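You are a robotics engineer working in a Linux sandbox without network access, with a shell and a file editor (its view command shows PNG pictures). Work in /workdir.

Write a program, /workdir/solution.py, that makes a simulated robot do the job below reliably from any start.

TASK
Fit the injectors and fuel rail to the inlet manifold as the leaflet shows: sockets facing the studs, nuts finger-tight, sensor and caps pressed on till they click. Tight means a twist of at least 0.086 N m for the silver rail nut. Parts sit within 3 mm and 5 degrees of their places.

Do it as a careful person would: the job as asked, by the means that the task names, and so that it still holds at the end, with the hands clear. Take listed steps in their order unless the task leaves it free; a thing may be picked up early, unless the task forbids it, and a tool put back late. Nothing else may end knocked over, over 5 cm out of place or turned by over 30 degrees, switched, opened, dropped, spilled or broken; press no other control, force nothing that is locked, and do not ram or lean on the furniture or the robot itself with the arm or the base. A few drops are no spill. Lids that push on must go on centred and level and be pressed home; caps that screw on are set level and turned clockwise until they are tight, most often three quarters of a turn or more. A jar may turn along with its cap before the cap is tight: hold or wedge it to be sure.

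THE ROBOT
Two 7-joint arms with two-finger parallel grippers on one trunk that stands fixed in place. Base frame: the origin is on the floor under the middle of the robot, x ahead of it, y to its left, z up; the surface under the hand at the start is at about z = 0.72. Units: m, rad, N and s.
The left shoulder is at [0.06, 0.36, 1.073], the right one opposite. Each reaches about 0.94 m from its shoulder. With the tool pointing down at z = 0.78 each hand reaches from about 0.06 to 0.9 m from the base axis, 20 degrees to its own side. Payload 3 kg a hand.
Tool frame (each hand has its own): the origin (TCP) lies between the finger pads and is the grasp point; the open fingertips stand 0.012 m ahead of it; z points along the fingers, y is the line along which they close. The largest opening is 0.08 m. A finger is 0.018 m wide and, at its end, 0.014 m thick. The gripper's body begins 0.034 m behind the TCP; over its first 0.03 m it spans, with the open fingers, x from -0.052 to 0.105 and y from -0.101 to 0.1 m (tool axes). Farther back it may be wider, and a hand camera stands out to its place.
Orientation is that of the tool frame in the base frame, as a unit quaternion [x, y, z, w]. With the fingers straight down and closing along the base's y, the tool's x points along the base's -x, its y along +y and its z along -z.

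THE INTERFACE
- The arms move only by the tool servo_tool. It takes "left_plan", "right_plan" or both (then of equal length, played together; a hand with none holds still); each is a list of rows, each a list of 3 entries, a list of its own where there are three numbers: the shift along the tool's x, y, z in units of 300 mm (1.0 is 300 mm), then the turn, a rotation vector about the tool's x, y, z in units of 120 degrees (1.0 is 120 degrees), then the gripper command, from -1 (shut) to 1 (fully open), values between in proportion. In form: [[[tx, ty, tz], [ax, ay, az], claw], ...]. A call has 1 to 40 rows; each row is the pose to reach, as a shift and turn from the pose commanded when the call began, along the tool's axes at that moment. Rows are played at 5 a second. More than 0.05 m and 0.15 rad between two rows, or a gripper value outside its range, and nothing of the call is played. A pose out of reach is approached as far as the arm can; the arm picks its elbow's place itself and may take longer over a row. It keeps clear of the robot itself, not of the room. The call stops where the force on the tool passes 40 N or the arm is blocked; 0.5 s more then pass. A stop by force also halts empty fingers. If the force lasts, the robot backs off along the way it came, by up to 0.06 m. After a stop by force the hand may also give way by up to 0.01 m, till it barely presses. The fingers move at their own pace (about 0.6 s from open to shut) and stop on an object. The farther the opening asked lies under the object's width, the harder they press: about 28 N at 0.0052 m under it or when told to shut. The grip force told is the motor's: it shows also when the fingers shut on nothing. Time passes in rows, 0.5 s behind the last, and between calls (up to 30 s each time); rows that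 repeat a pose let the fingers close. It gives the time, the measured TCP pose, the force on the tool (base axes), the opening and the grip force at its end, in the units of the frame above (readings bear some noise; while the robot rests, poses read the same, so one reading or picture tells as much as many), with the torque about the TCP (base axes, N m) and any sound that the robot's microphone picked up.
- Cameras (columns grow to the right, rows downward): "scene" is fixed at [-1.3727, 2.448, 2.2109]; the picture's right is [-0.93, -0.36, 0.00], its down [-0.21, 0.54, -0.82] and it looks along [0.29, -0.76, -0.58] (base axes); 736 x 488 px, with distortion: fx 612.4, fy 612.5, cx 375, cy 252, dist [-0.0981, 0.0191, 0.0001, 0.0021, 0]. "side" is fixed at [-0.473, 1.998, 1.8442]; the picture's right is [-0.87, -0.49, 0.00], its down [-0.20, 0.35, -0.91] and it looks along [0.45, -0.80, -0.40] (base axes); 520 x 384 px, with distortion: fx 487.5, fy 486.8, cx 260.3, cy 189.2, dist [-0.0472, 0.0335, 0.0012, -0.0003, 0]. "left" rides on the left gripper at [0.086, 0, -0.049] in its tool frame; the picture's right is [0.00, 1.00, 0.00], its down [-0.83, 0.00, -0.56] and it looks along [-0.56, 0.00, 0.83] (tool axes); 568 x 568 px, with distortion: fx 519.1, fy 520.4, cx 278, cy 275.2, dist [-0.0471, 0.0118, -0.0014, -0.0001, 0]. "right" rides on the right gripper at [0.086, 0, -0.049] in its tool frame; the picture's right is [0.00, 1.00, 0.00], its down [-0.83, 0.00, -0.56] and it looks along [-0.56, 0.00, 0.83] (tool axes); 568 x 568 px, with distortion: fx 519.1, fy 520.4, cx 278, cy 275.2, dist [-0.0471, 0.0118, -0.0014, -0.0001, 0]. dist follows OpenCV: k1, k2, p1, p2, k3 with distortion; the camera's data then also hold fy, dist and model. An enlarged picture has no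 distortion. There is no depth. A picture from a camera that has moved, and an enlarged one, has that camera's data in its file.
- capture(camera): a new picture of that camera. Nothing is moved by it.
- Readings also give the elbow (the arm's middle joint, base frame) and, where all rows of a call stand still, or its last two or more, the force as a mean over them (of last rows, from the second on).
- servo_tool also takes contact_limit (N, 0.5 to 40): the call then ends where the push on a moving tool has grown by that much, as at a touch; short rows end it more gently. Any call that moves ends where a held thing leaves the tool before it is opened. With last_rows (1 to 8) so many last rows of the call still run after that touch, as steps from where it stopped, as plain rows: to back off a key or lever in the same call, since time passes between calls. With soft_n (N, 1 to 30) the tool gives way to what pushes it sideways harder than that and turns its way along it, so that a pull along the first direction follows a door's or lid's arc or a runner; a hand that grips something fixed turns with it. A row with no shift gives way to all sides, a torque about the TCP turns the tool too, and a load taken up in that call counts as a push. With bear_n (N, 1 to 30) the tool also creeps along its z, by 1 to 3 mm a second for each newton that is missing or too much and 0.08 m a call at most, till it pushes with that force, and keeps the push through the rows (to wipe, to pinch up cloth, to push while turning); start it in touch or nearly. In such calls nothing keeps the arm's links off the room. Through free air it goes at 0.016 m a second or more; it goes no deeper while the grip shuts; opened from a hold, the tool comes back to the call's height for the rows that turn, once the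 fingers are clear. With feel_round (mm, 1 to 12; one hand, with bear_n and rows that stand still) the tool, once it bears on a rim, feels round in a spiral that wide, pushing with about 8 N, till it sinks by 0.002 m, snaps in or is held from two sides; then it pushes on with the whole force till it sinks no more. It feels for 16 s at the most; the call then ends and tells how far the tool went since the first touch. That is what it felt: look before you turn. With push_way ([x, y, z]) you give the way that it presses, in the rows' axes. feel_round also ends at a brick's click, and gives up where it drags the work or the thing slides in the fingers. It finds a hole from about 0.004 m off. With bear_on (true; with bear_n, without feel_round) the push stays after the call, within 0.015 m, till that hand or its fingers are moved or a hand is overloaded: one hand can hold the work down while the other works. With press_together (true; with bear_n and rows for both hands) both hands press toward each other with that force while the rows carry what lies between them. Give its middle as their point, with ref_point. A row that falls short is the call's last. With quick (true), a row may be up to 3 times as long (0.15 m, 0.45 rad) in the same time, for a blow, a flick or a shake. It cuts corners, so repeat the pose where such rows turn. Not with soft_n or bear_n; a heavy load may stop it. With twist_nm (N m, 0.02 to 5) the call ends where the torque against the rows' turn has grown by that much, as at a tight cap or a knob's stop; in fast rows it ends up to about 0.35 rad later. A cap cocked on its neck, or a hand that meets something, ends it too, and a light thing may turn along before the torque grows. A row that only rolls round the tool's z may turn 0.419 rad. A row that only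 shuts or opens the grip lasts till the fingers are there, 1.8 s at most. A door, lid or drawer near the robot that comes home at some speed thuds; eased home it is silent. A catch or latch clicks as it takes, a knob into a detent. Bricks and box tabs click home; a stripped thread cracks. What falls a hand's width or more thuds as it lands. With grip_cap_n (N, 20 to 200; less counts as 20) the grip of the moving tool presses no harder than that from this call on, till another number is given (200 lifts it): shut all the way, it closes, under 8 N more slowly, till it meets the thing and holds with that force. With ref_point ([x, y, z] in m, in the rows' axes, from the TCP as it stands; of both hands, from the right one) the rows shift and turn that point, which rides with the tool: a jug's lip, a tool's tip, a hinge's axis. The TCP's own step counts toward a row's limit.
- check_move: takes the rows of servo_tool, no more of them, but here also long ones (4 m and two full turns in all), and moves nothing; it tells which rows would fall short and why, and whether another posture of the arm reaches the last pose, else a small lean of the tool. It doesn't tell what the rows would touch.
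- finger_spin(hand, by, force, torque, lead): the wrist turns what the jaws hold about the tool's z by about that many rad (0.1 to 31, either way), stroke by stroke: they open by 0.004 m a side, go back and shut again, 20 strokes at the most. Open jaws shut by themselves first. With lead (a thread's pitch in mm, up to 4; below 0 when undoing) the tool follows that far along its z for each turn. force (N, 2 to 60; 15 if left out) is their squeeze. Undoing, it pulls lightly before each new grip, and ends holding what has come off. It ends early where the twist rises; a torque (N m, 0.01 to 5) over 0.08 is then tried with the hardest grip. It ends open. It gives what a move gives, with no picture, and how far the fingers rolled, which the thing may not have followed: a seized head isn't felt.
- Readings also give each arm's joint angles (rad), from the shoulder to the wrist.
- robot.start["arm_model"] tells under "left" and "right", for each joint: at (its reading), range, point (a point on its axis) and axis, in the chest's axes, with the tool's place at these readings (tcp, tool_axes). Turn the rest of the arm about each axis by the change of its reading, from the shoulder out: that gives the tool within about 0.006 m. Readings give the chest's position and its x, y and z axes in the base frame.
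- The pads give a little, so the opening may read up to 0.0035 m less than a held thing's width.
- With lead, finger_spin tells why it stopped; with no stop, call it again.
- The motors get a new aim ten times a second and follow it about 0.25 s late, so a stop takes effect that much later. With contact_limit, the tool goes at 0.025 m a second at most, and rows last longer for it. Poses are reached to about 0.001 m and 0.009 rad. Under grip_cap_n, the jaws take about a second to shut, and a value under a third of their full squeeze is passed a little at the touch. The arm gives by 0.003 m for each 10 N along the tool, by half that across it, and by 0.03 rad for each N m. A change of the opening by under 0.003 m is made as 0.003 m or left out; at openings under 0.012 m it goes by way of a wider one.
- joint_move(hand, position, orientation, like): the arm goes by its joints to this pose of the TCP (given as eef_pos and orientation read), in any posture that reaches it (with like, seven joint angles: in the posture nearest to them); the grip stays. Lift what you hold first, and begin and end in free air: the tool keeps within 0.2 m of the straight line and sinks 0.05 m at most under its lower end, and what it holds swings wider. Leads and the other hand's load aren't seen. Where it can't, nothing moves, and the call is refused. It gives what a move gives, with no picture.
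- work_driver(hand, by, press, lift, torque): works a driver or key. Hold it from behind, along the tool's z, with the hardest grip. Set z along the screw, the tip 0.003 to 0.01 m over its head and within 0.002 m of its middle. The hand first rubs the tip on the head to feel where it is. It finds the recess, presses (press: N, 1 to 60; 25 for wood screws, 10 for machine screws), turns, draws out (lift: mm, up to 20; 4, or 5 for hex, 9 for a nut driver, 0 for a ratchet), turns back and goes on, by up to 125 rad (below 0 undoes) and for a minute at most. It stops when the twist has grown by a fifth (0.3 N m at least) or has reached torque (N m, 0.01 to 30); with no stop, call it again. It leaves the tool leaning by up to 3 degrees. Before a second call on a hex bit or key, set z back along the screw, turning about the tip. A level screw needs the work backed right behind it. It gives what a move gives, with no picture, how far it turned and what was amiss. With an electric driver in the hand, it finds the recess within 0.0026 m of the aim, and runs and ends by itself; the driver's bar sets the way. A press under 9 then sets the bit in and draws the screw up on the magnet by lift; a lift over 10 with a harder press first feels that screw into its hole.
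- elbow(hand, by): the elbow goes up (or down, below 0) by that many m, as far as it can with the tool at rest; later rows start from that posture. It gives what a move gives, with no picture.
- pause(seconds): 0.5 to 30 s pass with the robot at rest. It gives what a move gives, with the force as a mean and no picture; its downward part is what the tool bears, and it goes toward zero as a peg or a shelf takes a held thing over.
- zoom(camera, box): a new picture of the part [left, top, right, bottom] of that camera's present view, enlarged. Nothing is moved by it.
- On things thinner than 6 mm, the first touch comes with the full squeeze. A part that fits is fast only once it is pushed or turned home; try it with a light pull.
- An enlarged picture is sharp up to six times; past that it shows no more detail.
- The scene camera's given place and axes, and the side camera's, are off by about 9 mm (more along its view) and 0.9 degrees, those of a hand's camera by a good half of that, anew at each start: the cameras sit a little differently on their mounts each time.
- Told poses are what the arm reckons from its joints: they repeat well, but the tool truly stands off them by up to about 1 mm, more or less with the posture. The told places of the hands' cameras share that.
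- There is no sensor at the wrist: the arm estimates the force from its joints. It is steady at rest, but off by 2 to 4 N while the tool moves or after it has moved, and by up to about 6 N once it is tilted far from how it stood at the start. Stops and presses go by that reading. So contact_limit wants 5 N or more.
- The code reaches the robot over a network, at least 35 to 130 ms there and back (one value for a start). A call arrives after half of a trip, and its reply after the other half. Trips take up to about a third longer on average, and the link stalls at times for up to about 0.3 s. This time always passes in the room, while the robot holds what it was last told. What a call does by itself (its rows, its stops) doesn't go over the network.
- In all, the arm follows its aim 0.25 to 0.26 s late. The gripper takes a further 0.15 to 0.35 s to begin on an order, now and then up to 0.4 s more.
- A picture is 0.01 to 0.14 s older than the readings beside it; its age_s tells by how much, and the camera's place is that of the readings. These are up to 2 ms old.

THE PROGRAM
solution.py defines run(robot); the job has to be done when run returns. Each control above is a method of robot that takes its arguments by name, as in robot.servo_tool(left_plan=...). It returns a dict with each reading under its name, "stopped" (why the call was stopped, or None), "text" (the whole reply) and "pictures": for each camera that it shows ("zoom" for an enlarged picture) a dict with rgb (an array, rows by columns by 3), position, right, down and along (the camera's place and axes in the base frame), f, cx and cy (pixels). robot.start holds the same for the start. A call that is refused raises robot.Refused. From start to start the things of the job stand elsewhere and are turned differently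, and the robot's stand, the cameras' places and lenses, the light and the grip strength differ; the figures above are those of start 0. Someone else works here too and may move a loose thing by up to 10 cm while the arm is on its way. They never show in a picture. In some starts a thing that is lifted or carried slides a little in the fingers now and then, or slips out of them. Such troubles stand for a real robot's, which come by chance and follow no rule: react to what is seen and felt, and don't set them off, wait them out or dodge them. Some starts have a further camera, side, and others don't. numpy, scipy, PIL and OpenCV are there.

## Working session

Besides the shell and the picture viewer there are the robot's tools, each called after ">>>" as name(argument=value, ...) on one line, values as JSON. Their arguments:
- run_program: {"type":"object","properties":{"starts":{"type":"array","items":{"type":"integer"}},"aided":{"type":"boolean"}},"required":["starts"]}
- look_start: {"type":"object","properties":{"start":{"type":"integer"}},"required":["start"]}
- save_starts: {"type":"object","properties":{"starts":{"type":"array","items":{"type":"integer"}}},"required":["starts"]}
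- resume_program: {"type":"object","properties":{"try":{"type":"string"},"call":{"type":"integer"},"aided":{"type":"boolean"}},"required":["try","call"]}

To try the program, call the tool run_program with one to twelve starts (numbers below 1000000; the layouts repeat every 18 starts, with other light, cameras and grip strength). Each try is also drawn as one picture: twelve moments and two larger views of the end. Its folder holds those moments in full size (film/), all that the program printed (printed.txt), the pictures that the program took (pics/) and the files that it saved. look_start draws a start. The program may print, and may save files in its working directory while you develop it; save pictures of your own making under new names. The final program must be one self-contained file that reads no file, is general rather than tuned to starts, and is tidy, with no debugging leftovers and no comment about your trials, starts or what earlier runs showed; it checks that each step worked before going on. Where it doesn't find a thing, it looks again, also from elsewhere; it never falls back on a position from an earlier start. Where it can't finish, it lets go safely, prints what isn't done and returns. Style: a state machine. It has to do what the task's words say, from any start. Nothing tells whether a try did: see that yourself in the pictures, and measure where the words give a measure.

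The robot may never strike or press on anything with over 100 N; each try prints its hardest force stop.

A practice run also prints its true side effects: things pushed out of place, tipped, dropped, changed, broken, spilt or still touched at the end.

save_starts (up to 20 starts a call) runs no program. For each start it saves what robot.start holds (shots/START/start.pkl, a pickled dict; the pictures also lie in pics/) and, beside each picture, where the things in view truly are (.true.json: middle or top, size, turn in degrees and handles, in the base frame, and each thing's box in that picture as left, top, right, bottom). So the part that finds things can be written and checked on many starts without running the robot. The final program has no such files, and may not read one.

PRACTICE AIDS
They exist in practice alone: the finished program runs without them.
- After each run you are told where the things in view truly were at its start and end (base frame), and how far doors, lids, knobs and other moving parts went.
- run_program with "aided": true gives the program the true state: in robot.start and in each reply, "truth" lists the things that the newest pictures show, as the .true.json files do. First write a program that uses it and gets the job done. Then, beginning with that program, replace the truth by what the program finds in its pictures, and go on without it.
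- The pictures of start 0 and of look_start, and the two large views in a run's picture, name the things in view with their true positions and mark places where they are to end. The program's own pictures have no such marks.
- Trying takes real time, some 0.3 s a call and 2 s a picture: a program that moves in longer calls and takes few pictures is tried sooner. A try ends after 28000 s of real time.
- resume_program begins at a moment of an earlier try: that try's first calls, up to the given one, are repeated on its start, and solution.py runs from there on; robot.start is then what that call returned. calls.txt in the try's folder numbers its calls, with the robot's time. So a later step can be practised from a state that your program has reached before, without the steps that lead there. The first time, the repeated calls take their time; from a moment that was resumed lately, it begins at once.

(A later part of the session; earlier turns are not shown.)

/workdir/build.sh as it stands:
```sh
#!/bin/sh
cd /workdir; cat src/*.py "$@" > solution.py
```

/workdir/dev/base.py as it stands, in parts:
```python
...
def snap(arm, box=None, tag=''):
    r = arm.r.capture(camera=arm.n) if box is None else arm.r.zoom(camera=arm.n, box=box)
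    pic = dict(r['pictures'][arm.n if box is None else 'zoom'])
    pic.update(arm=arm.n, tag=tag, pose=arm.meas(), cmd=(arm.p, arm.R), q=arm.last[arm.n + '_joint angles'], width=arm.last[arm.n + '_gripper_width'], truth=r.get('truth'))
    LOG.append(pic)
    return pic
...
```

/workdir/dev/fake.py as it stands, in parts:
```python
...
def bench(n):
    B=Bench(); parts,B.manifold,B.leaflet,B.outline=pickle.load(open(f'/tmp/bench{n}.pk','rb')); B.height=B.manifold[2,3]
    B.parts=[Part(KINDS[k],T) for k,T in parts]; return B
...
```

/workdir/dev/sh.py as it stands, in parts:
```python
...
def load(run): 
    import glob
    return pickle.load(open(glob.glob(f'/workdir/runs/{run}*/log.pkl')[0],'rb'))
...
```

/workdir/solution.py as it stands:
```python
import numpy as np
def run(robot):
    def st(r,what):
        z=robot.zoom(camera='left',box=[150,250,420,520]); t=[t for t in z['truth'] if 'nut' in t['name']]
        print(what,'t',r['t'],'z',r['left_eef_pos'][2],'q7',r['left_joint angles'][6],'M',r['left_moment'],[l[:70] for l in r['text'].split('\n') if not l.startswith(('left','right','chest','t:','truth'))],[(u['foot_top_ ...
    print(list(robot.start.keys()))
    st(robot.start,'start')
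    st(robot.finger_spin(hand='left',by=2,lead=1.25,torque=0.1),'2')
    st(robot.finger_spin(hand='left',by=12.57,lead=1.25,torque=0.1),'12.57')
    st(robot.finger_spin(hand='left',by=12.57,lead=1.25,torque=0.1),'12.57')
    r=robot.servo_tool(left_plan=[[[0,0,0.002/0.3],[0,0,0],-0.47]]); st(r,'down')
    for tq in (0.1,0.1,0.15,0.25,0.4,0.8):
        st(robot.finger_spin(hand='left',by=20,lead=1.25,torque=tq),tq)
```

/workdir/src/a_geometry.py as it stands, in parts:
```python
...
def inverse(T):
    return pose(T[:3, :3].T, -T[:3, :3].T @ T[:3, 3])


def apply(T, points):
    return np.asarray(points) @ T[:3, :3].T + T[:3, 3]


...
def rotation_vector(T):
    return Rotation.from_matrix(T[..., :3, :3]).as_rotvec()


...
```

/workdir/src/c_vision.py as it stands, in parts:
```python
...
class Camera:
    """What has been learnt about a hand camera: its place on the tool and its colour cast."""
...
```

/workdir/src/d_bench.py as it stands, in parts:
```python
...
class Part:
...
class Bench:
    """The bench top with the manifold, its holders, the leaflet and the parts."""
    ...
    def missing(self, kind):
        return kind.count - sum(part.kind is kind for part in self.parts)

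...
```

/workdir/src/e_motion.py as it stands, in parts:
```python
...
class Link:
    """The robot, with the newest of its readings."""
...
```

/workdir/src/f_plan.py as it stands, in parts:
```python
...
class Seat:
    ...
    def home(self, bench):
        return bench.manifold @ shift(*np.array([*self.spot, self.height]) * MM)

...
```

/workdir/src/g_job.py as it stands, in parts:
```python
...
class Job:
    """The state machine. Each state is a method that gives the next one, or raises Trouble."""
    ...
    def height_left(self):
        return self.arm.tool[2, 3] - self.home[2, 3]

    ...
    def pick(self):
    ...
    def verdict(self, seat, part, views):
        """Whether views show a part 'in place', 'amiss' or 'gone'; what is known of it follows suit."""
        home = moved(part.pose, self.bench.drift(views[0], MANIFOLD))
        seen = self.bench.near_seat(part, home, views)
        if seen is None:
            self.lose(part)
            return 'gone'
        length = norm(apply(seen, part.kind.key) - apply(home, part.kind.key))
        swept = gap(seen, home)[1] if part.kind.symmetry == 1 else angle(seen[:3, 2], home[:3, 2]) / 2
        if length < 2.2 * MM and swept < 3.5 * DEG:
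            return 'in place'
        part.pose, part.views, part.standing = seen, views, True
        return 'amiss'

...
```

```bash
cd /workdir; cat src/f_plan.py; cat dev/x_log.py dev/pics.py dev/fake.py dev/lib.py dev/t_plan.py dev/t_scan.py; ls cache runs
```

```text
# ---------------------------------------------------------------------------------------------
# Grips, and the route of a part to its seat
# ---------------------------------------------------------------------------------------------

@dataclass(eq=False)
class Seat:
    """A place in the manifold's frame where a part goes straight down by some way till it is home (mm)."""
    kind: Kind
    spot: tuple
    height: float
    way: float
    final: bool = True
    part: Part = None

    def home(self, bench):
        return bench.manifold @ shift(*np.array([*self.spot, self.height]) * MM)

    @property
    def shape(self):
        return MANIFOLD if self.final else RACK if self.kind is INJECTOR else BLOCK

    @property
    def sunk(self):
        """How much of the part ends up inside a hole."""
        return self.way * MM if self.kind in (SEAL, INJECTOR, SENSOR) else 0.0


def leaflet_seats():
    return ([Seat(SEAL, spot, 56.5, 4) for spot in BOSSES] + [Seat(INJECTOR, spot, 44.5, 24) for spot in BOSSES]
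            + [Seat(SPACER, spot, 109, 46) for spot in STUDS] + [Seat(RAIL, (0, 0), 115, 16)]
            + [Seat(NUT, spot, 143, 12) for spot in STUDS]
            + [Seat(RED_CAP, VALVE, 143, 12), Seat(YELLOW_CAP, NIPPLE, 72, 12), Seat(SENSOR, PORT, 67.5, 13)])


HOLDERS = [Seat(INJECTOR, spot, 6, 24, False) for spot in RACK_HOLES] + [Seat(SENSOR, BLOCK_HOLE, 7, 13, False)]

# Where the pads may bear (mm): across a width, between two heights on the z of a frame in the part.
Hold = namedtuple('Hold', 'width low high levels azimuths breadth toll frame', defaults=[(0,), (0,), 0, np.eye(4)])
ACROSS = [middle + by for middle in (90, 270) for by in (-45, -30, -20, -12, -6, 0, 6, 12, 20, 30, 45)] + [0, 180]
HOLDS = {
    SEAL: [Hold(19, 0.5, 11.5, (6, 9, 11.5, 14.5, 16))],
    SPACER: [Hold(17, 0.5, 29.5, (10, 17, 23, 28))],
    NUT: [Hold(13, 2, 11, (6.5, 9, 12, 14), breadth=(-3, 3))],
    RED_CAP: [Hold(15, 0.5, 16.5, (8, 11, 14, 17, 20))],
    YELLOW_CAP: [Hold(15, 0.5, 16.5, (8, 11, 14, 17, 20))],
    INJECTOR: [Hold(17, 24, 66.5, (28, 33, 38), ACROSS), Hold(17, 24, 66.5, (56, 62), (0, 180)),
               Hold(30.5, 51, 61.5, (56, 59), (90, 270), frame=shift(-6.75 * MM)),
               Hold(9.1, 2, 24, (13,), ACROSS, toll=2), Hold(11.4, 67, 78, (77,), ACROSS, toll=2),
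               Hold(11.8, 9, 21, (17, 20, 23), (90, 270), (-5, 0, 5), 1, shift(z=56.2 * MM) @ turn(-90 * DEG * EY))],
    SENSOR: [Hold(21.8, 15, 27, (21, 24, 27, 30), (0, 180), (-6, 0, 6)),
             Hold(37.9, 17.5, 26.5, (22, 25, 28), (90, 270), (-5, 0, 5), frame=shift(-7 * MM))],
    RAIL: [Hold(18.8, 13, 26, (21, 24), (90, 270), (-8, 0, 8), abs(y) / 40, shift(y=y * MM)) for y in (0, -12, 12)],
}
TILTS = np.array([0, 12, 24, 36, 48, 63, 70, 80, 90, 105, 120, 135, 155, 180]) * DEG
BACK_OFF = 0.06
Grips = namedtuple('Grips', 'tools widths costs depths')
Hop = namedtuple('Hop', 'arm part grip width opening pick lift target seat cost')


@cache
def grips_of(kind):
    """The ways to hold a part: the tool's pose in its frame, the width, the cost and the fingers' lowest point."""
    found = []
    for width, low, high, levels, azimuths, breadth, toll, frame in HOLDS[kind]:
        lines = np.array([(u, 0, z) for u in breadth for z in np.arange(low, high, 0.25)]) * MM
        for tilt, level, bite in itertools.product([*TILTS, *-TILTS[1:-1]], levels, (9, 6.5, 4.5, 3, *[0] * (len(breadth) > 2))):
            T = shift(z=level * MM) @ turn(tilt * EY) @ DOWN @ shift(z=(bite - 12) * MM)
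            u, _, z = apply(inverse(T), lines).T / MM
            inside = np.minimum(9 - np.abs(u), 8.5 - np.abs(z - 3.5))
            length = 0.25 * (inside > 0.8).sum() / len(breadth)
            if length > 2.5 and inside.max() > 2.2 and (bite == 9 or abs(math.sin(tilt)) > 0.7):
                cost = (4.5 / length) ** 2 + (2.6 / inside.max()) ** 2 + 0.25 * abs(math.sin(tilt)) + toll
                found += [(frame @ turn(azimuth * DEG * EZ) @ T, width * MM, cost) for azimuth in azimuths]
    tools, widths, costs = map(np.array, zip(*found))
    free = HAND_FIELD.least(tools, kind.shape.skin) > 3.5 * MM
    for back in (0, 12 * MM, 24 * MM):
        points = spread_out(tools @ shift(z=-back), finger_points(widths + 5 * MM))
        free &= distance(kind.shape.solids, points.reshape(-1, 3)).reshape(len(tools), -1).min(1) > (0.3 if kind is NUT else 1.8) * MM
    return Grips(tools[free], widths[free], costs[free], spread_out(tools[free], FINGER.corners)[..., 2].min(1))


def likenesses(kind, T):
    """The poses in which a part looks as it does in T."""
    poses = T @ spins(kind.symmetry)
    if kind.reversible:
        poses = np.vstack([poses, poses @ shift(z=2 * kind.shape.middle[2]) @ turn(math.pi * EX)])
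    return poses


def risen(poses, by):
    poses = poses.copy()
    poses[:, :3, 3] += by
    return poses


def tightness(room, least, snug):
    """What it costs to have only so much room."""
    return np.where(room > least, (snug / np.maximum(room, 1e-6)) ** 2, np.inf)


def add_costs(cost, *tests):
    """Add to the costs what each test says of those that are still finite."""
    for test in tests:
        if len(left := np.flatnonzero(np.isfinite(cost))):
            cost[left] += test(left)
    return cost


class Planner:
    """Finds the next hop of a part: to its seat if a grip allows, else to a holder or a free spot first."""

    def __init__(self, bench, arms, part, shunned=()):
        self.bench, self.arms, self.part, self.kind = bench, arms, part, part.kind
        self.room, self.grips = Room(bench, part), grips_of(part.kind)
        self.shunned = shunned

    def upright(self, poses):
        """For each pose of the part and each grip, whether the hand comes from above and clears the bench."""
        rows = np.einsum('pj,gjk->pgk', poses[:, 2], self.grips.tools)
        possible = (np.abs(rows[..., 1]) < 0.4) & (rows[..., 2] < -0.15)
        low = np.minimum((rows[possible, :3] @ HAND.corners.T).min(1) - 3 * MM, (rows[possible, :3] @ FINGER.corners.T).min(1))
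        possible[possible] = low + rows[possible, 3] > self.bench.height + 0.5 * MM
        return possible

    def blocked(self, tools, openings, way):
        """Infinite where the hand can't move by a way, else zero."""
        cost = np.zeros(len(tools))
        for share in (0.3, 1.0):
            there = risen(tools, share * way)
            add_costs(cost, lambda k: np.where(self.room.body(there[k]) > 2 * MM, 0, np.inf),
                      lambda k: np.where(self.room.fingers(there[k], openings[k], floor=2) > 1.2 * MM, 0, np.inf))
        return cost

    def narrowness(self, tools, openings):
        """The cost of the hand's standing in poses, and of backing out of them."""
        return add_costs(np.zeros(len(tools)), lambda k: tightness(self.room.body(tools[k]), 2 * MM, 5.5 * MM),
                         lambda k: tightness(self.room.fingers(tools[k], openings[k], floor=2), 1.2 * MM, 2 * MM),
                         lambda k: self.blocked(tools[k], openings[k], -tools[k, :3, 2] * BACK_OFF))

    def effort(self, arm, tools):
        postures, strain = arm.chain.solve(tools)
        across = np.maximum(-arm.side * tools[:, 1, 3] - 0.15, 0)
        return np.where(self.room.links(arm.chain.forward(postures)[2]) > 0, strain + 8 * across, np.inf)

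    def picks(self, T, tools, widths, standing):
        """The costs of taking the part with some tool poses, with the openings to come with and the ways to lift it."""
        openings = widths + 5 * MM
        cost = self.narrowness(tools, openings) + 3 * np.abs(tools[:, 2, 1]) + 1.5
        least = self.room.fingers(tools, openings, floor=9)
        for margin, relief in ((8 * MM, 1.0), (14 * MM, 0.5)):
            wider = (self.room.fingers(tools, widths + margin, floor=9) > np.minimum(least - 0.1 * MM, margin / 3)) & (openings > widths + margin / 2)
            openings, cost = np.where(wider, widths + margin, openings), cost - relief * wider
        lifts = np.tile(0.04 * EZ, (len(tools), 1))
        stuck = np.isinf(add_costs(cost.copy(), lambda k: self.blocked(tools[k], widths[k], lifts[k])))
        stuck |= not standing and self.room.around(risen(np.array([T] * 3), np.outer((0.01, 0.02, 0.03), EZ)), self.kind.shape.skin).min() < -2 * MM
        lifts[stuck] = -tools[stuck, :3, 2] * 0.05
        cost[stuck] += np.inf if standing else 0.5
        for failed in self.shunned:
            cost += 2.0 * (norm(tools[:, :3, 3] - failed[:3, 3]) < 12 * MM) * (np.einsum('nij,ij->n', tools[:, :3, :3], failed[:3, :3]) > 2.9)
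        return cost, openings, lifts

    def hops(self, T, standing, targets, seat, bound):
        """The best hops from a pose to some others that cost less than a bound, cheapest first."""
        grips, poses, best = self.grips, likenesses(self.kind, T), {}
        can_pick, can_place = self.upright(poses), self.upright(targets)
        static = grips.costs + np.where(can_pick.any(0) & can_place.any(0), 0, np.inf)
        if seat:
            static[grips.depths < seat.sunk + 1.2 * MM] = np.inf
        if seat and seat.final:
            static += (5 if self.kind is not NUT else 1e4) * (1 + grips.tools[:, 2, 2])
        order = np.argsort(static)[:(static < bound).sum()]
        size = max(4, 400 // max(len(poses), len(targets)))
        for chunk in (order[first:first + size] for first in range(0, len(order), size)):
            if static[chunk[0]] + 0.8 > min([bound] + [hop.cost for hop in best.values()]):
                break
            p, g = np.nonzero(can_pick[:, chunk])
            taking = poses[p] @ grips.tools[chunk[g]]
            base, openings, lifts = self.picks(T, taking, grips.widths[chunk[g]], standing)
            for arm in self.arms:
                turning = norm(rotation_vector(inverse(arm.tool) @ taking))
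                cost = add_costs(base + static[chunk[g]] + 0.15 * turning, lambda k: self.effort(arm, taking[k]))
                taken = {g[k]: k for k in np.argsort(cost)[:(cost < bound).sum()][::-1]}
                t, h = np.nonzero(can_place[:, chunk] & np.isin(np.arange(len(chunk)), list(taken)))
                placing, widths = targets[t] @ grips.tools[chunk[h]], grips.widths[chunk[h]]
                total = add_costs(np.array([cost[taken[k]] for k in h]), lambda k: self.effort(arm, placing[k]),
                                  lambda k: self.narrowness(placing[k], widths[k] + 6 * MM),
                                  lambda k: self.blocked(placing[k], widths[k], EZ * ((seat.way if seat else 0) + 25) * MM))
                for k in np.flatnonzero(total < bound):
                    j = taken[h[k]]
                    hop = Hop(arm, self.part, grips.tools[chunk[h[k]]], widths[k], openings[j], taking[j], lifts[j], targets[t[k]],
                              seat, total[k] + 0.15 * gap(taking[j], placing[k])[1])
                    best[t[k]] = min(hop, best.get(t[k], hop), key=lambda hop: hop.cost)
        return sorted(best.values(), key=lambda hop: hop.cost)

    def free_spots(self):
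        """Two places on the bench with room all round, which both arms reach."""
        spots = np.array([(x, y, self.bench.height) for x in np.arange(0.40, 0.62, 0.03) for y in np.arange(-0.24, 0.25, 0.04)])
        room = distance(self.room.solids, spots + 0.01 * EZ, 0.3) - self.kind.shape.radius
        cost = 20 * np.maximum(0.07 - room, 0) + 2 * np.abs(spots[:, 1]) + 3 * np.abs(spots[:, 0] - 0.47)
        order = [k for k in np.argsort(cost) if room[k] > 0.015]
        return [spots[k] for k in order[:1]] + [spots[k] for k in order if norm(spots[k] - spots[order[0]]) > 0.1][:1]

    def stops(self, T, standing, spots):
        """Where the part may be put down on its way: sets of poses, each with its holder or None."""
        for holder in HOLDERS if not standing else ():
            home = holder.home(self.bench)
            if holder.kind is self.kind and self.room.around(risen(home[None], 0.035 * EZ), self.kind.shape.skin)[0] > 4 * MM:
                yield home @ spins(12), holder
        rests = sorted(self.kind.rests, key=lambda rest: -rest[2, :3] @ T[2, :3])
        for rest, spot in itertools.product(rests, self.free_spots()) if spots else ():
            yield shift(*spot) @ spins(8) @ rest, None

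    def route(self, T, seat, standing=False, spots=1, bound=40):
        """The first hop of a cheap route from a pose to a seat, with the cost of the whole route; or None."""
        found = self.hops(T, standing, seat.home(self.bench) @ spins(ROUND if self.kind.symmetry > 1 else 1), seat, bound)[:1]
        usual = 5.0 if self.kind in (INJECTOR, SENSOR) else 1.0
        for targets, holder in self.stops(T, standing, spots):
            ahead = 2.5 if holder else 4.0 + usual
            least = min([bound] + [hop.cost for hop in found])
            if least < ahead + (4.0 if holder else 3.0):
                continue
            for hop in self.hops(T, standing, targets, holder, least - ahead)[:3 if holder else 6]:
                toll = 1.5 if holder else 3.0
                if rest := self.route(hop.target, seat, bool(holder), 0 if holder else spots - 1, least - hop.cost - toll):
                    found.append(hop._replace(cost=hop.cost + rest.cost + toll))
                    least = found[-1].cost
                    if rest.cost + toll < ahead + 2:
                        break
        return min(found, key=lambda hop: hop.cost, default=None)


import pickle,time,os
np.set_printoptions(precision=2,suppress=True,linewidth=200)
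LOG=[]; TXT=open('texts.txt','w'); TAG=['']; NCALL=[0]; TRUTH={}
_call=Link.call
def call(self,control,**a):
    r=_call(self,control,**a); NCALL[0]+=1
    txt='\n'.join(l for l in r['text'].split('\n') if not l.startswith(('chest','truth')) and '_elbow' not in l and 'joints allow' not in l)
    TXT.write(f"--- {NCALL[0]} {TAG[0]} {control} {({k:(len(v) if k.endswith('plan') else v) for k,v in a.items()})}\n{txt[:1500]}\n"); TXT.flush()
    self.last=r
    return r
Link.call=call
_look=Arm.look
def look(self,*a,**k):
    v=_look(self,*a,**k); r=self.link.last
    LOG.append(dict(picture=dict(r['pictures']['zoom']),arm=self.name,tag=TAG[0],tool=v.tool,mount=self.camera.mount,opening=self.opening,truth=r.get('truth'),n=NCALL[0]))
    v.n=len(LOG)-1; v.truth=r.get('truth')
    return v
Arm.look=look
def key(robot): return '%.4f_%.3f'%(robot.start['left_eef_pos'][1],robot.start['pictures']['left']['f'])
def prepared(robot):
    job=Job(robot); f=f'/workdir/cache/job_{key(robot)}.pk'; B=job.bench
    if os.path.exists(f):
        parts,B.manifold,B.leaflet,B.outline,B.height,cams=pickle.load(open(f,'rb'))
        B.parts=[Part(KINDS[k],T) for k,T in parts]
        for arm,(m,c,t) in zip(job.arms,cams): arm.camera=Camera(m); arm.camera.cast=c; arm.told_mount=t; job.park(arm)
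    else:
        job.survey(); job.calibrate()
        pickle.dump(([(KINDS.index(p.kind),p.pose) for p in B.parts],B.manifold,B.leaflet,B.outline,B.height,[(a.camera.mount,a.camera.cast,a.told_mount) for a in job.arms]),open(f,'wb'))
    return job
def run(robot):
    try: run2(robot)
    finally: pickle.dump(LOG,open('log.pkl','wb'))
from lib import *
def loadrun(r):
    L=pickle.load(open(glob.glob(f'/workdir/runs/{r}*/log.pkl')[0],'rb')); cams={}; V=[]
    for P in L:
        c=cams.setdefault(P['arm'],Camera(P['mount'])); c.mount=P['mount']
        v=View(P['picture'],c,P['tool'],P['opening']); v.truth=P['truth']; v.tag=P['tag']; v.arm=P['arm']; v.n=P['n']; v.opening=P['opening']; V.append(v)
    return V
if __name__=='__main__':
    V=loadrun(sys.argv[1]); idx=eval(sys.argv[2]); size=int(sys.argv[4]); ims=[]
    for i in idx:
        im=cv2.resize(V[i].rgb.astype(np.uint8),(size,size),interpolation=cv2.INTER_AREA); cv2.putText(im,f'{i} {V[i].tag}'[:28],(3,14),0,0.45,(255,255,0),1); ims.append(im)
    c=int(sys.argv[3]); ims+=[ims[0]*0]*(-len(ims)%c)
    cv2.imwrite('/tmp/m.png',np.vstack([np.hstack(ims[k:k+c]) for k in range(0,len(ims),c)])[...,::-1])
from lib import *
class Fake:
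    class Refused(Exception): pass
    def __init__(s,n): s.start=pickle.load(open(f'/workdir/shots/{n}/start.pkl','rb'))
def bench(n):
    B=Bench(); parts,B.manifold,B.leaflet,B.outline=pickle.load(open(f'/tmp/bench{n}.pk','rb')); B.height=B.manifold[2,3]
    B.parts=[Part(KINDS[k],T) for k,T in parts]; return B
if __name__=='__main__':
    link=Link(Fake(0)); B=bench(0)
    for n in ('left','right'):
        arm=Arm(link,n); arm.camera=Camera(NOM)
        for s,h in ((35,-65),(5,-10),(45,0),(35,65)):
            t=time.time(); T=arm.viewpoint(apply(B.manifold,(0.01,0,0.06)),(0.3,0.38,0.46),s*DEG,h*DEG,B); t1=time.time()
            q,c=arm.chain.solve(T[None]); room=Room(B); t2=time.time()
            p=next(arm.ways(T,q[0],B)); t3=time.time(); ok=arm.has_room(p,room,None,.08); t4=time.time(); qq=arm.chain.follow(arm.joints,p)
            print(n,T[:3,3],(T@NOM)[:3,2],q[0],c,len(p),ok,None if qq is None else (qq[-1],arm.chain.strain(qq[-1:])),np.diff([t,t1,t2,t3,t4,time.time()]))
import sys,glob,pickle,time,json; sys.path.insert(0,'/workdir/dev')
from sh import load,grid
exec(compile(''.join(open(f).read() for f in sorted(glob.glob('/workdir/src/*.py'))),'/workdir/solution.py','exec'))
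np.set_printoptions(precision=2,suppress=True,linewidth=170)
NOM=pose(np.array([[0,1,0],[-0.8266,0,-0.5628],[-0.5628,0,0.8266]]).T,(0.086,0,-0.0485))
def told(P):
    U,_,V=np.linalg.svd(np.array([P['right'],P['down'],P['along']]).T); return pose(U@V,P['position'])
def mkview(P,cams):
    P=dict(P)
    if 'dist' in P:
        K=np.array([[P['f'],0,P['cx']],[0,P['fy'],P['cy']],[0,0,1]]); K2=np.array([[504.9,0,277.7],[0,504.9,274.2],[0,0,1]])
        P['rgb']=cv2.undistort(P['rgb'],K,np.array(P['dist']),None,K2); P.update(f=504.9,cx=277.7,cy=274.2)
    v=View(P,cams[P['arm']],pose(told(P)@inverse(NOM),P['pose'][0]),P['width']); v.truth=P.get('truth'); v.arm=P['arm']; v.tag=P['tag']; v.P=P; return v
def survey(s):
    cams={n:Camera(NOM.copy()) for n in ('left','right')}
    return [mkview(P,cams) for P in pickle.load(open(sorted(glob.glob(f'/workdir/runs/0[01][901]_start{s}/log.pkl'))[-1],'rb'))]
def overlay(view,things,size=568,col=(255,0,255)):
    im=cv2.resize(view.rgb.clip(0,255).astype(np.uint8),(size,size))
    for shape,T in things:
        e=edge_terms(view,shape,T,[],1e-4)
        if e is None: continue
        for u,v in (view.project(e[0])[0]+.5)*size/568-.5: cv2.circle(im,(int(u*8),int(v*8)),2,col,-1,cv2.LINE_AA,3)
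    return im
from fake import *
def desc(h,B):
    G=h.grip; tl=np.degrees(np.arccos(-G[2,2])); pl=h.target@G
    where='SEAT' if h.seat and h.seat.final else 'holder%s'%(h.seat.spot,) if h.seat else 'spot%s'%(h.target[:2,3].round(2),)
    return f"{h.arm.name[0]} {where} c{h.cost:.1f} th{tl:.0f} pick{np.degrees(np.arccos(-h.pick[2,2])):.0f} tip{apply(G,(0,0,.012))[2]*1e3:.0f} m{(h.opening-h.width)*1e3:.0f} yaw{np.degrees(np.arctan2(-pl[1,0],-pl[0,0])):.0f}"
if __name__=='__main__':
  for k in KINDS:
    t=time.time(); g=grips_of(k); print(k.name,len(g.tools),round(time.time()-t,1),end='; ')
  print()
  for n in eval(sys.argv[1]):
    link=Link(Fake(n)); B=bench(n); arms=[Arm(link,s) for s in ('left','right')]
    print('== start',n,B.manifold[:2,3])
    for seat in leaflet_seats():
        t=time.time(); parts=B.loose(seat.kind)
        if not parts: print('  no',seat.kind.name); B.parts.append(Part(seat.kind,seat.home(B),fitted=True)); continue
        part=min(parts,key=lambda p:norm(p.point-seat.home(B)[:3,3])); held=False; out=[]; at=apply(inverse(B.manifold),part.point)*1e3
        for i in range(4):
            h=Planner(B,arms,part).route(part.pose,seat,held)
            if h is None: out.append('NONE'); break
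            out.append(desc(h,B)); part.pose=h.target; held=bool(h.seat)
            if h.seat and h.seat.final: break
        part.pose=seat.home(B); part.fitted=True
        if len(sys.argv)<3 or 'NONE' in out or len(out)>1+(seat.kind in (INJECTOR,SENSOR)) or float(out[0].split(' c')[1].split()[0])>(10 if seat.kind in (INJECTOR,SENSOR) else 5):
            print(f'  {seat.kind.name[:8]:8} {at.round()} {time.time()-t:.1f}s',' | '.join(out))
from lib import *
names={'fuel injector':INJECTOR,'injector seal':SEAL,'rail spacer':SPACER,'fuel rail':RAIL,'silver rail nut':NUT,'air sensor':SENSOR,'yellow vacuum cap':YELLOW_CAP}
def bench_of(s,verbose=True):
    V=survey(s); B=Bench(); t0=time.time()
    import os
    if os.path.exists(f'/tmp/cal{s}.pk'):
        B.outline,B.manifold,B.leaflet,B.height,m=pickle.load(open(f'/tmp/cal{s}.pk','rb'))
        for v in V: v.camera.mount=m[v.arm]; v.tones
        B.scan(V); print(s,'t %.1f'%(time.time()-t0),'missing',{k.name:B.missing(k) for k in KINDS if B.missing(k)},'min trust %.2f'%min(p.trust for p in B.parts)); return B,V
    B.find_outline(V[:8])
    B.manifold=B.find_large(MANIFOLD,PLATE,V[:8],[0.02]); t1=time.time()
    for arm in ('right','left'):
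        T,f=fit_edges(MANIFOLD,B.manifold,[v for v in V if v.arm==arm and v.tag=='cal'],(10,10,3,.01,.01,3),8*MM,calibrate=True)
        if f<0.58: print('  CAL',arm,T[:3,3]*1000,rotation_vector(T)[2]/DEG,round(f,2))
    B.manifold=T; B.height=T[2,3]+0.5*MM; t2=time.time()
    B.leaflet=B.find_large(LEAFLET,PAPER,V[:8],[0.05,0.12,0.2]); t3=time.time()
    pickle.dump((B.outline,B.manifold,B.leaflet,B.height,{v.arm:v.camera.mount for v in V}),open(f'/tmp/cal{s}.pk','wb'))
    B.scan(V); t4=time.time()
    if verbose: print(s,'leaf',None if B.leaflet is None else (B.leaflet[:2,3],round(rotation_vector(B.leaflet)[2]/DEG)),'t',np.diff([t0,t1,t2,t3,t4]),'missing',{k.name:B.missing(k) for k in KINDS if B.missing(k)})
    return B,V
if __name__=='__main__':
  for s in eval(sys.argv[1]):
    B,V=bench_of(s)
    truth={tuple(t['centre']):t for v in V for t in v.truth}; out=[]
    for p in B.parts:
        c=apply(p.pose,p.kind.shape.middle); t=min(truth.values(),key=lambda t:norm(c-t['centre'])); e=norm(c-t['centre'])*1000
        ok=names.get(t['name'],RED_CAP) is p.kind; tilt=angle(p.pose[:3,2],EZ)/DEG
        if not ok or e>2.5 or abs(tilt-t['tilt'])>5 or p.trust<0.35: print('   ?',p.kind.name,(c*1000).round(),'err %.1f trust %.2f tilt %.0f'%(e,p.trust,tilt),len(p.views),t['name'],t['centre'],t['tilt'])
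    for v in V: v.fingers
    pickle.dump(([(KINDS.index(p.kind),p.pose) for p in B.parts],B.manifold,B.leaflet,B.outline),open(f'/tmp/bench{s}.pk','wb'))
  grid([overlay(V[i],[(MANIFOLD,B.manifold),(LEAFLET,B.leaflet),(RACK,B.manifold)]+[(p.kind.shape,p.pose) for p in B.parts]) for i in (1,5,9,13)],2,568)
cache:
bench0.pk
bench1.pk
bench10.pk
bench11.pk
bench12.pk
bench13.pk
bench14.pk
bench15.pk
bench16.pk
bench17.pk
bench2.pk
bench3.pk
bench4.pk
bench5.pk
bench6.pk
bench7.pk
bench8.pk
bench9.pk
cal0.pk
cal1.pk
cal10.pk
cal11.pk
cal12.pk
cal13.pk
cal14.pk
cal15.pk
cal16.pk
cal17.pk
cal2.pk
cal3.pk
cal4.pk
cal5.pk
cal6.pk
cal7.pk
cal8.pk
cal9.pk
job_0.2179_519.100.pk

runs:
002_start0
003_start0
004_start0
004_start1
005_start0
005_start1
005_start2
005_start3
005_start4
005_start5
005_start6
005_start7
005_start8
006_start10
006_start11
006_start12
006_start13
006_start14
006_start15
006_start16
006_start17
006_start9
007_start0
008_start0
009_start0
009_start15
010_start1
010_start2
010_start3
010_start4
010_start5
010_start6
010_start7
010_start8
011_start10
011_start11
011_start12
011_start13
011_start14
011_start16
011_start17
011_start9
012_start2
013_start2
014_start2
```

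```bash
cd /workdir; ls runs/014_start2 runs/013_start2; grep -n -A22 "finger_spin" runs/014_start2/texts.txt | head -80; grep -n -B18 -A3 "heard" runs/013_start2/texts.txt | head -60; df -h /workdir /tmp | tail -2; du -sh runs; ls /tmp/*.pk | wc -l
```

```text
runs/013_start2:
calls.txt
film
film.png
log.pkl
pics
printed.txt
solution.py
texts.txt

runs/014_start2:
calls.txt
film
film.png
pics
printed.txt
solution.py
6111---- 408 insert servo_tool {'left_plan': 8, 'bear_n': 28, 'push_way': [0.02399644852561821, 0.0039994080876030345, 0.9997040438015173]}
6112-t: 831.9
6113-left_eef_pos: [0.6796, -0.0071, 0.8755]
6114-left_orientation: [-0.001, 1.0, -0.003, 0.017]
6115-left_wrist_force: [-5.6, 7.2, 25.3]
6116-left_mean force: [-4.3, 5.58, 20.76]
6117-left_moment: [-0.1, 0.02, 0.12]
6118-left_gripper_width: 0.014
6119-left_gripper_force: 30.2
6120-left_joint angles: [0.29, 0.764, 0.312, 1.494, -0.29, 0.895, 0.698]
6121-right_eef_pos: [0.4206, -0.4693, 1.0808]
6122-right_orientation: [-0.003, 1.0, 0.001, 0.001]
6123-right_wrist_force: [1.4, -0.6, 0.8]
6124-right_mean force: [1.39, -0.66, 0.77]
6125-right_moment: [0.1, 0.13, 0.11]
6126-right_gripper_width: 0.0213
6127-right_gripper_force: 0.1
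6128-right_joint angles: [-0.157, -0.541, -0.127, 2.574, -0.072, 1.105, -0.237]
6129:heard: snap
6130:##    bear at [ 1.86  0.53 -3.8 ] F [-5.6  7.2 25.3] op 14.0 | ['heard: snap']
6131---- 409 insert servo_tool {'left_plan': 1}
6132-t: 834.1
6133-left_eef_pos: [0.6795, -0.007, 0.8756]
--
6533-t: 874.4
6534-left_eef_pos: [0.4205, 0.4697, 1.0809]
6535-left_orientation: [0.003, 1.0, 0.003, 0.002]
6536-left_wrist_force: [0.7, 1.4, -1.7]
6537-left_mean force: [1.53, -0.28, -2.04]
6538-left_moment: [-0.35, 0.1, 0.13]
6539-left_gripper_width: 0.022
6540-left_gripper_force: 0.0
6541-left_joint angles: [-0.264, -0.543, -0.028, 2.58, -0.021, 1.1, -0.283]
6542-right_eef_pos: [0.7523, 0.0206, 0.8094]
6543-right_orientation: [0.966, -0.257, -0.001, -0.002]
6544-right_wrist_force: [1.2, -0.3, 1.7]
6545-right_mean force: [1.15, -3.83, 10.05]
6546-right_moment: [0.08, 0.02, 0.18]
6547-right_gripper_width: 0.014
6548-right_gripper_force: 30.2
6549-right_joint angles: [0.276, 1.227, 0.468, 0.86, -0.482, 1.14, -1.963]
6550-the right tool went since the first touch: [0.0, -0.0003, -0.001]
6551:heard: snap
6552-stopped in row 5 (right hand): it sank and bears again, or is held from two sides; the commanded pose is now the measured one
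6553:##    feel at [ 0.36 -0.06  1.01] F [ 1.2 -0.3  1.7] op 14.0 | ['the right tool went since the first touch: [0.0, -0.0003, -0.001]', 'heard: snap', 'stopped in row 5 (right hand): it sank and bears again, or is held from two sides; the commanded pose is now the measured one']
6554---- 437 insert servo_tool {'right_plan': 8, 'bear_n': 28, 'push_way': [0.014048466107249897, -0.0016672420953610441, 0.9998999254444558]}
6555-t: 876.5
6556-left_eef_pos: [0.4192, 0.4695, 1.0816]
--
7778---- 520 insert servo_tool {'left_plan': 8, 'bear_n': 28, 'push_way': [0.041987063834210775, -0.005955314153316854, 0.9991004057170216]}
7779-t: 990.0
7780-left_eef_pos: [0.7519, 0.1403, 0.8158]
7781-left_orientation: [1.0, 0.001, -0.017, 0.002]
7782-left_wrist_force: [-14.2, 6.0, 27.7]
7783-left_mean force: [-10.95, 4.7, 23.03]
7784-left_moment: [-0.21, 0.04, 0.22]
7785-left_gripper_width: 0.0213
7786-left_gripper_force: 30.2
7787-left_joint angles: [-0.155, 1.025, 0.644, 1.347, -0.635, 1.012, -2.531]
7788-right_eef_pos: [0.4185, -0.4709, 1.0773]
/dev/vda        252G  2.6G   79G   4% /
/dev/vda        252G  2.6G   79G   4% /
1.1G	runs
38grep: runs/014_start2/texts.txt: No such file or directory
```

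```bash
cd /workdir; cat > dev/x_run.py <<'EOF'


import pickle,time,os,traceback
np.set_printoptions(precision=2,suppress=True,linewidth=200)
LOG=[]; SNAP=[]; TXT=open('texts.txt','w'); TR=open('trace.txt','w'); TAG=['']; NCALL=[0]; KEYS=set(); T0=time.time()
def note(*a):
    s=' '.join(str(x) for x in a); TR.write(s+'\n'); TR.flush(); TXT.write('## '+s+'\n')
_call=Link.call
def call(self,control,**a):
    try: r=_call(self,control,**a)
    except Trouble as e: note('   REFUSED',e); raise
    NCALL[0]+=1
    new=set(r)-KEYS
    if new: KEYS.update(new); TXT.write(f'KEYS {sorted(new)}\n')
    arm=a.get('hand') or a.get('camera') or ('left' if 'left_plan' in a else 'right'); other='right_' if arm=='left' else 'left_'
    txt='\n'.join(l for l in r['text'].split('\n') if not l.startswith(('chest','truth',other)) and '_elbow' not in l and 'joints allow' not in l)
    TXT.write(f"--- {NCALL[0]} {TAG[0]} {control} {({k:(len(v) if k.endswith('plan') else v) for k,v in a.items()})}\n{txt[:1500]}\n"); TXT.flush()
    if r.get('stopped') or 'heard:' in r['text']: note('    ',NCALL[0],control,(r.get('stopped') or '')[:110],[l for l in r['text'].split('\n') if l.startswith('heard')] or '')
    self.last=r
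    return r
Link.call=call
_look=Arm.look
def look(self,*a,**k):
    v=_look(self,*a,**k); r=self.link.last
    LOG.append(dict(picture=dict(r['pictures']['zoom']),arm=self.name,tag=TAG[0],tool=v.tool,mount=self.camera.mount,opening=self.opening,truth=r.get('truth'),n=NCALL[0]))
    v.n=len(LOG)-1; v.truth=r.get('truth')
    return v
Arm.look=look
def rel(job,p): return (apply(inverse(job.bench.manifold),p)*1e3).round().astype(int)
def snapshot(job,name):
    B=job.bench; h=job.hop
    SNAP.append(dict(state=name,call=NCALL[0],pics=len(LOG),manifold=B.manifold,leaflet=B.leaflet,outline=B.outline,height=B.height,
        parts=[dict(kind=KINDS.index(p.kind),pose=p.pose,views=[v.n for v in p.views],trust=p.trust,fitted=p.fitted,standing=p.standing,inspected=p.inspected,clicked=p.clicked) for p in B.parts],
        seats=[None if s.part not in B.parts else B.parts.index(s.part) for s in job.seats], arm=job.arm.name,
        cams=[None if a.camera is None else (a.camera.mount,a.camera.cast,a.told_mount) for a in job.arms],
        reading={k:v for k,v in job.link.reading.items() if k not in ('pictures','text','truth')},
        held=B.parts.index(job.held) if job.held in B.parts else None, home=job.home,
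        hop=None if h is None else dict(h._asdict(),arm=h.arm.name,part=B.parts.index(h.part) if h.part in B.parts else None,seat=None if h.seat is None else (job.seats+HOLDERS).index(h.seat))))
def describe(job):
    h=job.hop; G=h.grip
    where='SEAT' if h.seat and h.seat.final else 'holder%s'%(h.seat.spot,) if h.seat else 'spot%s'%(h.target[:2,3].round(2),)
    return f"{h.arm.name[0]} {h.part.kind.name} at {rel(job,h.part.point)} -> {where} c{h.cost:.1f} th{np.degrees(np.arccos(np.clip(-G[2,2],-1,1))):.0f} pick{np.degrees(np.arccos(np.clip(-h.pick[2,2],-1,1))):.0f} tip{apply(G,(0,0,.012))[2]*1e3:.0f} w{h.width*1e3:.0f}+{(h.opening-h.width)*1e3:.0f}"
def traced(name):
    f=getattr(Job,name)
    def g(self):
        TAG[0]=name; snapshot(self,name); t=time.process_time(); n=len(LOG); h=self.hop
        note(f"[{len(SNAP)-1}] t{self.link.reading['t']:.0f} c{NCALL[0]} p{n} {name}")
        try: nxt=f(self)
        except Trouble as e: note('    TROUBLE',e); raise
        if name in ('choose','approach') and self.hop is not h and self.hop is not None: note('    ',describe(self))
        if name=='carry' and h is not None: d=inverse(h.grip)@self.hop.grip; note('     slide',(d[:3,3]*1e3).round(1),(rotation_vector(d)/DEG).round(1),'drift',((self.home[:3,3]-(self.hop.target@self.hop.grip)[:3,3])*1e3).round(1),'open %.1f'%(self.arm.opening*1e3))
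        if name=='insert': note('     left %.1f'%(self.height_left()*1e3))
        if name in('calibrate','search'): note('     missing',{k.name:self.bench.missing(k) for k in KINDS if self.bench.missing(k)})
        if time.process_time()-t>5: note('     cpu %.1f'%(time.process_time()-t))
        return nxt
    g.__name__=name; setattr(Job,name,g)
for _n in [n for n in ('survey calibrate search choose approach pick carry put_down insert tighten release check review recover finish give_up shove clear').split() if hasattr(Job,n)]: traced(_n)
_near=Bench.near_seat
def near(self,part,home,views):
    s=_near(self,part,home,views)
    note('     near_seat',part.kind.name,None if s is None else (((apply(s,part.kind.key)-apply(home,part.kind.key))*1e3).round(1),(rotation_vector(inverse(home)@s)/DEG).round(1)))
    return s
Bench.near_seat=near
_refit=Bench.refit
def refit(self,part,views):
    s=_refit(self,part,views)
    note('     refit',None if s is None else (((s.point-part.point)*1e3).round(1),'%.0f deg'%(gap(s.pose,part.pose)[1]/DEG),'trust %.2f'%s.trust))
    return s
Bench.refit=refit
def restore(job,S):
    B=job.bench; B.manifold,B.leaflet,B.outline,B.height=S['manifold'],S['leaflet'],S['outline'],S['height']
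    B.parts=[Part(KINDS[p['kind']],p['pose'],[],p['trust'],0,p['fitted'],p['standing'],p['inspected'],p['clicked']) for p in S['parts']]
    for s,k in zip(job.seats,S['seats']): s.part=None if k is None else B.parts[k]
    for a,(m,c,t) in zip(job.arms,S['cams']): a.camera=Camera(m); a.camera.cast=c; a.told_mount=t
    job.arm=job.arms[S['arm']=='right']; job.views=None; job.home=S['home']
    job.held=None if S['held'] is None else B.parts[S['held']]
    job.seat=next((s for s in job.seats if s.part is None),None)
    h=S['hop']
    if h and h['part'] is not None: job.hop=Hop(**dict(h,arm=job.arms[h['arm']=='right'],part=B.parts[h['part']],seat=None if h['seat'] is None else (job.seats+HOLDERS)[h['seat']]))
RESUME=None     # (run folder, snapshot number)
SETUP=None
def run(robot):
    job=Job(robot)
    try:
        if RESUME:
            S=pickle.load(open(f'/workdir/runs/{RESUME[0]}/snap.pkl','rb'))[RESUME[1]]; restore(job,S)
            if job.held is not None:
                job.arm.aim=job.hop.width-3.5*MM if job.held.kind is SEAL else 0
            job.survey=getattr(job,S['state'])
        if SETUP: SETUP(job)
        job.run()
    except Exception:
        note(traceback.format_exc()); raise
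    finally:
        note('END t',job.link.reading['t'],'real %.0f'%(time.time()-T0)); snapshot(job,'end')
        pickle.dump(SNAP,open('snap.pkl','wb')); pickle.dump(LOG,open('log.pkl','wb'))
EOF
sed -i 's/if length < 2.2 \* MM and swept < 3.5 \* DEG:/if length < 2.8 * MM and swept < 4.5 * DEG:/' src/g_job.py
./build.sh dev/x_run.py; python3 -c "
import ast;ast.parse(open('solution.py').read())"
```

```text
(no output)
```

>>> run_program(starts=[21,26], aided=true)

```text
start 21: the program ran to its end; ended at 255 s after 167 calls; force stops 0; side effects: none; picture: runs/015_start21/film.png
truly, at the start (base frame, m): injector seal middle [0.474, 0.424, 0.726], turned 42.0 degrees; fuel injector middle [0.451, 0.308, 0.728], turned -15.0 degrees; injector seal middle [0.674, 0.313, 0.726], turned 12.0 degrees; fuel injector middle [0.731, 0.321, 0.728], turned 33.0 degrees; injector seal middle [0.712, 0.421, 0.726], turned -113.0 degrees; fuel injector middle [0.464, 0.198, 0.728], turned -164.0 degrees; rail spacer middle [0.576, -0.16, 0.735], turned 30.0 degrees; rail spacer middle [0.724, 0.168, 0.735], turned -23.0 degrees; fuel rail middle [0.741, -0.119, 0.74], turned 94.0 degrees; silver rail nut middle [0.666, -0.195, 0.725], turned -78.0 degrees; silver rail nut middle [0.664, -0.093, 0.725], turned 61.0 degrees; air sensor middle [0.543, 0.278, 0.731], turned 17.0 degrees; yellow vacuum cap middle [0.579, -0.279, 0.728], turned -20.0 degrees; red valve cap middle [0.736, 0.543, 0.728], turned -22.0 degrees; leaflet middle [0.896, -0.004, 0.853], turned -91.0 degrees
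truly, at the end (base frame, m): injector seal middle [0.576, 0.157, 0.785], turned 100.0 degrees; fuel injector middle [0.451, 0.308, 0.728], turned -15.0 degrees; injector seal middle [0.578, 0.08, 0.782], turned -15.0 degrees; fuel injector middle [0.731, 0.321, 0.728], turned 33.0 degrees; injector seal middle [0.578, 0.003, 0.782], turned -156.0 degrees; fuel injector middle [0.464, 0.198, 0.728], turned -164.0 degrees; rail spacer middle [0.576, -0.16, 0.735], turned 30.0 degrees; rail spacer middle [0.724, 0.168, 0.735], turned -23.0 degrees; fuel rail middle [0.741, -0.119, 0.74], turned 94.0 degrees; silver rail nut middle [0.666, -0.195, 0.725], turned -78.0 degrees; silver rail nut middle [0.664, -0.093, 0.725], turned 61.0 degrees; air sensor middle [0.543, 0.278, 0.731], turned 17.0 degrees; yellow vacuum cap middle [0.579, -0.279, 0.728], turned -20.0 degrees; red valve cap middle [0.736, 0.543, 0.728], turned -22.0 degrees
Trouble in pick: the grip on the seal is wrong
Trouble in pick: the grip on the seal is wrong
Trouble in pick: the grip on the seal is wrong
Trouble in approach: there is no free way
Trouble in approach: there is no free way
Trouble in approach: there is no free way
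Trouble in approach: there is no free way
Trouble in approach: there is no free way
Trouble in approach: there is no free way
Trouble in approach: there is no free way
Trouble in approach: there is no free way
Trouble in approach: there is no free way
Trouble in approach: there is no free way
Trouble in approach: there is no free way
Trouble in approach: there is no free way
Trouble in approach: there is no free way
Trouble in approach: there is no free way
Trouble in approach: there is no free way
Not done: 3 x injector, 2 x spacer, 1 x fuel rail, 2 x rail nut, 1 x red cap, 1 x yellow cap, 1 x air sensor

start 26: the program ran to its end; ended at 107 s after 66 calls; force stops 0; side effects: none; picture: runs/015_start26/film.png
truly, at the start (base frame, m): injector seal middle [0.469, 0.012, 0.726], turned 75.0 degrees; fuel injector middle [0.747, 0.491, 0.728], turned 19.0 degrees; injector seal middle [0.423, 0.252, 0.726], turned 139.0 degrees; fuel injector middle [0.405, 0.075, 0.728], turned -139.0 degrees; injector seal middle [0.538, 0.252, 0.726], turned -64.0 degrees; fuel injector middle [0.798, 0.381, 0.728], turned -29.0 degrees; rail spacer middle [0.727, -0.196, 0.735], turned 57.0 degrees; rail spacer middle [0.393, -0.166, 0.735], turned 49.0 degrees; fuel rail middle [0.557, -0.177, 0.74], turned -103.0 degrees; silver rail nut middle [0.655, -0.331, 0.725], turned 121.0 degrees; silver rail nut middle [0.348, -0.094, 0.725], turned -161.0 degrees; air sensor middle [0.41, 0.387, 0.731], turned -93.0 degrees; yellow vacuum cap middle [0.465, -0.078, 0.728], turned 78.0 degrees; red valve cap middle [0.502, 0.315, 0.728], turned -154.0 degrees
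truly, at the end (base frame, m): injector seal middle [0.576, 0.003, 0.785], turned 70.0 degrees; fuel injector middle [0.747, 0.491, 0.728], turned 19.0 degrees; injector seal middle [0.423, 0.252, 0.726], turned 139.0 degrees; fuel injector middle [0.405, 0.075, 0.728], turned -139.0 degrees; injector seal middle [0.538, 0.252, 0.726], turned -64.0 degrees; fuel injector middle [0.798, 0.381, 0.728], turned -29.0 degrees; rail spacer middle [0.727, -0.196, 0.735], turned 57.0 degrees; rail spacer middle [0.393, -0.166, 0.735], turned 49.0 degrees; fuel rail middle [0.557, -0.177, 0.74], turned -103.0 degrees; silver rail nut middle [0.655, -0.331, 0.725], turned 121.0 degrees; silver rail nut middle [0.348, -0.094, 0.725], turned -161.0 degrees; air sensor middle [0.41, 0.387, 0.731], turned -93.0 degrees; yellow vacuum cap middle [0.465, -0.078, 0.728], turned 78.0 degrees; red valve cap middle [0.502, 0.315, 0.728], turned -154.0 degrees
The seal is not home yet
Not done: 3 x seal, 3 x injector, 2 x spacer, 1 x fuel rail, 2 x rail nut, 1 x red cap, 1 x yellow cap, 1 x air sensor
```

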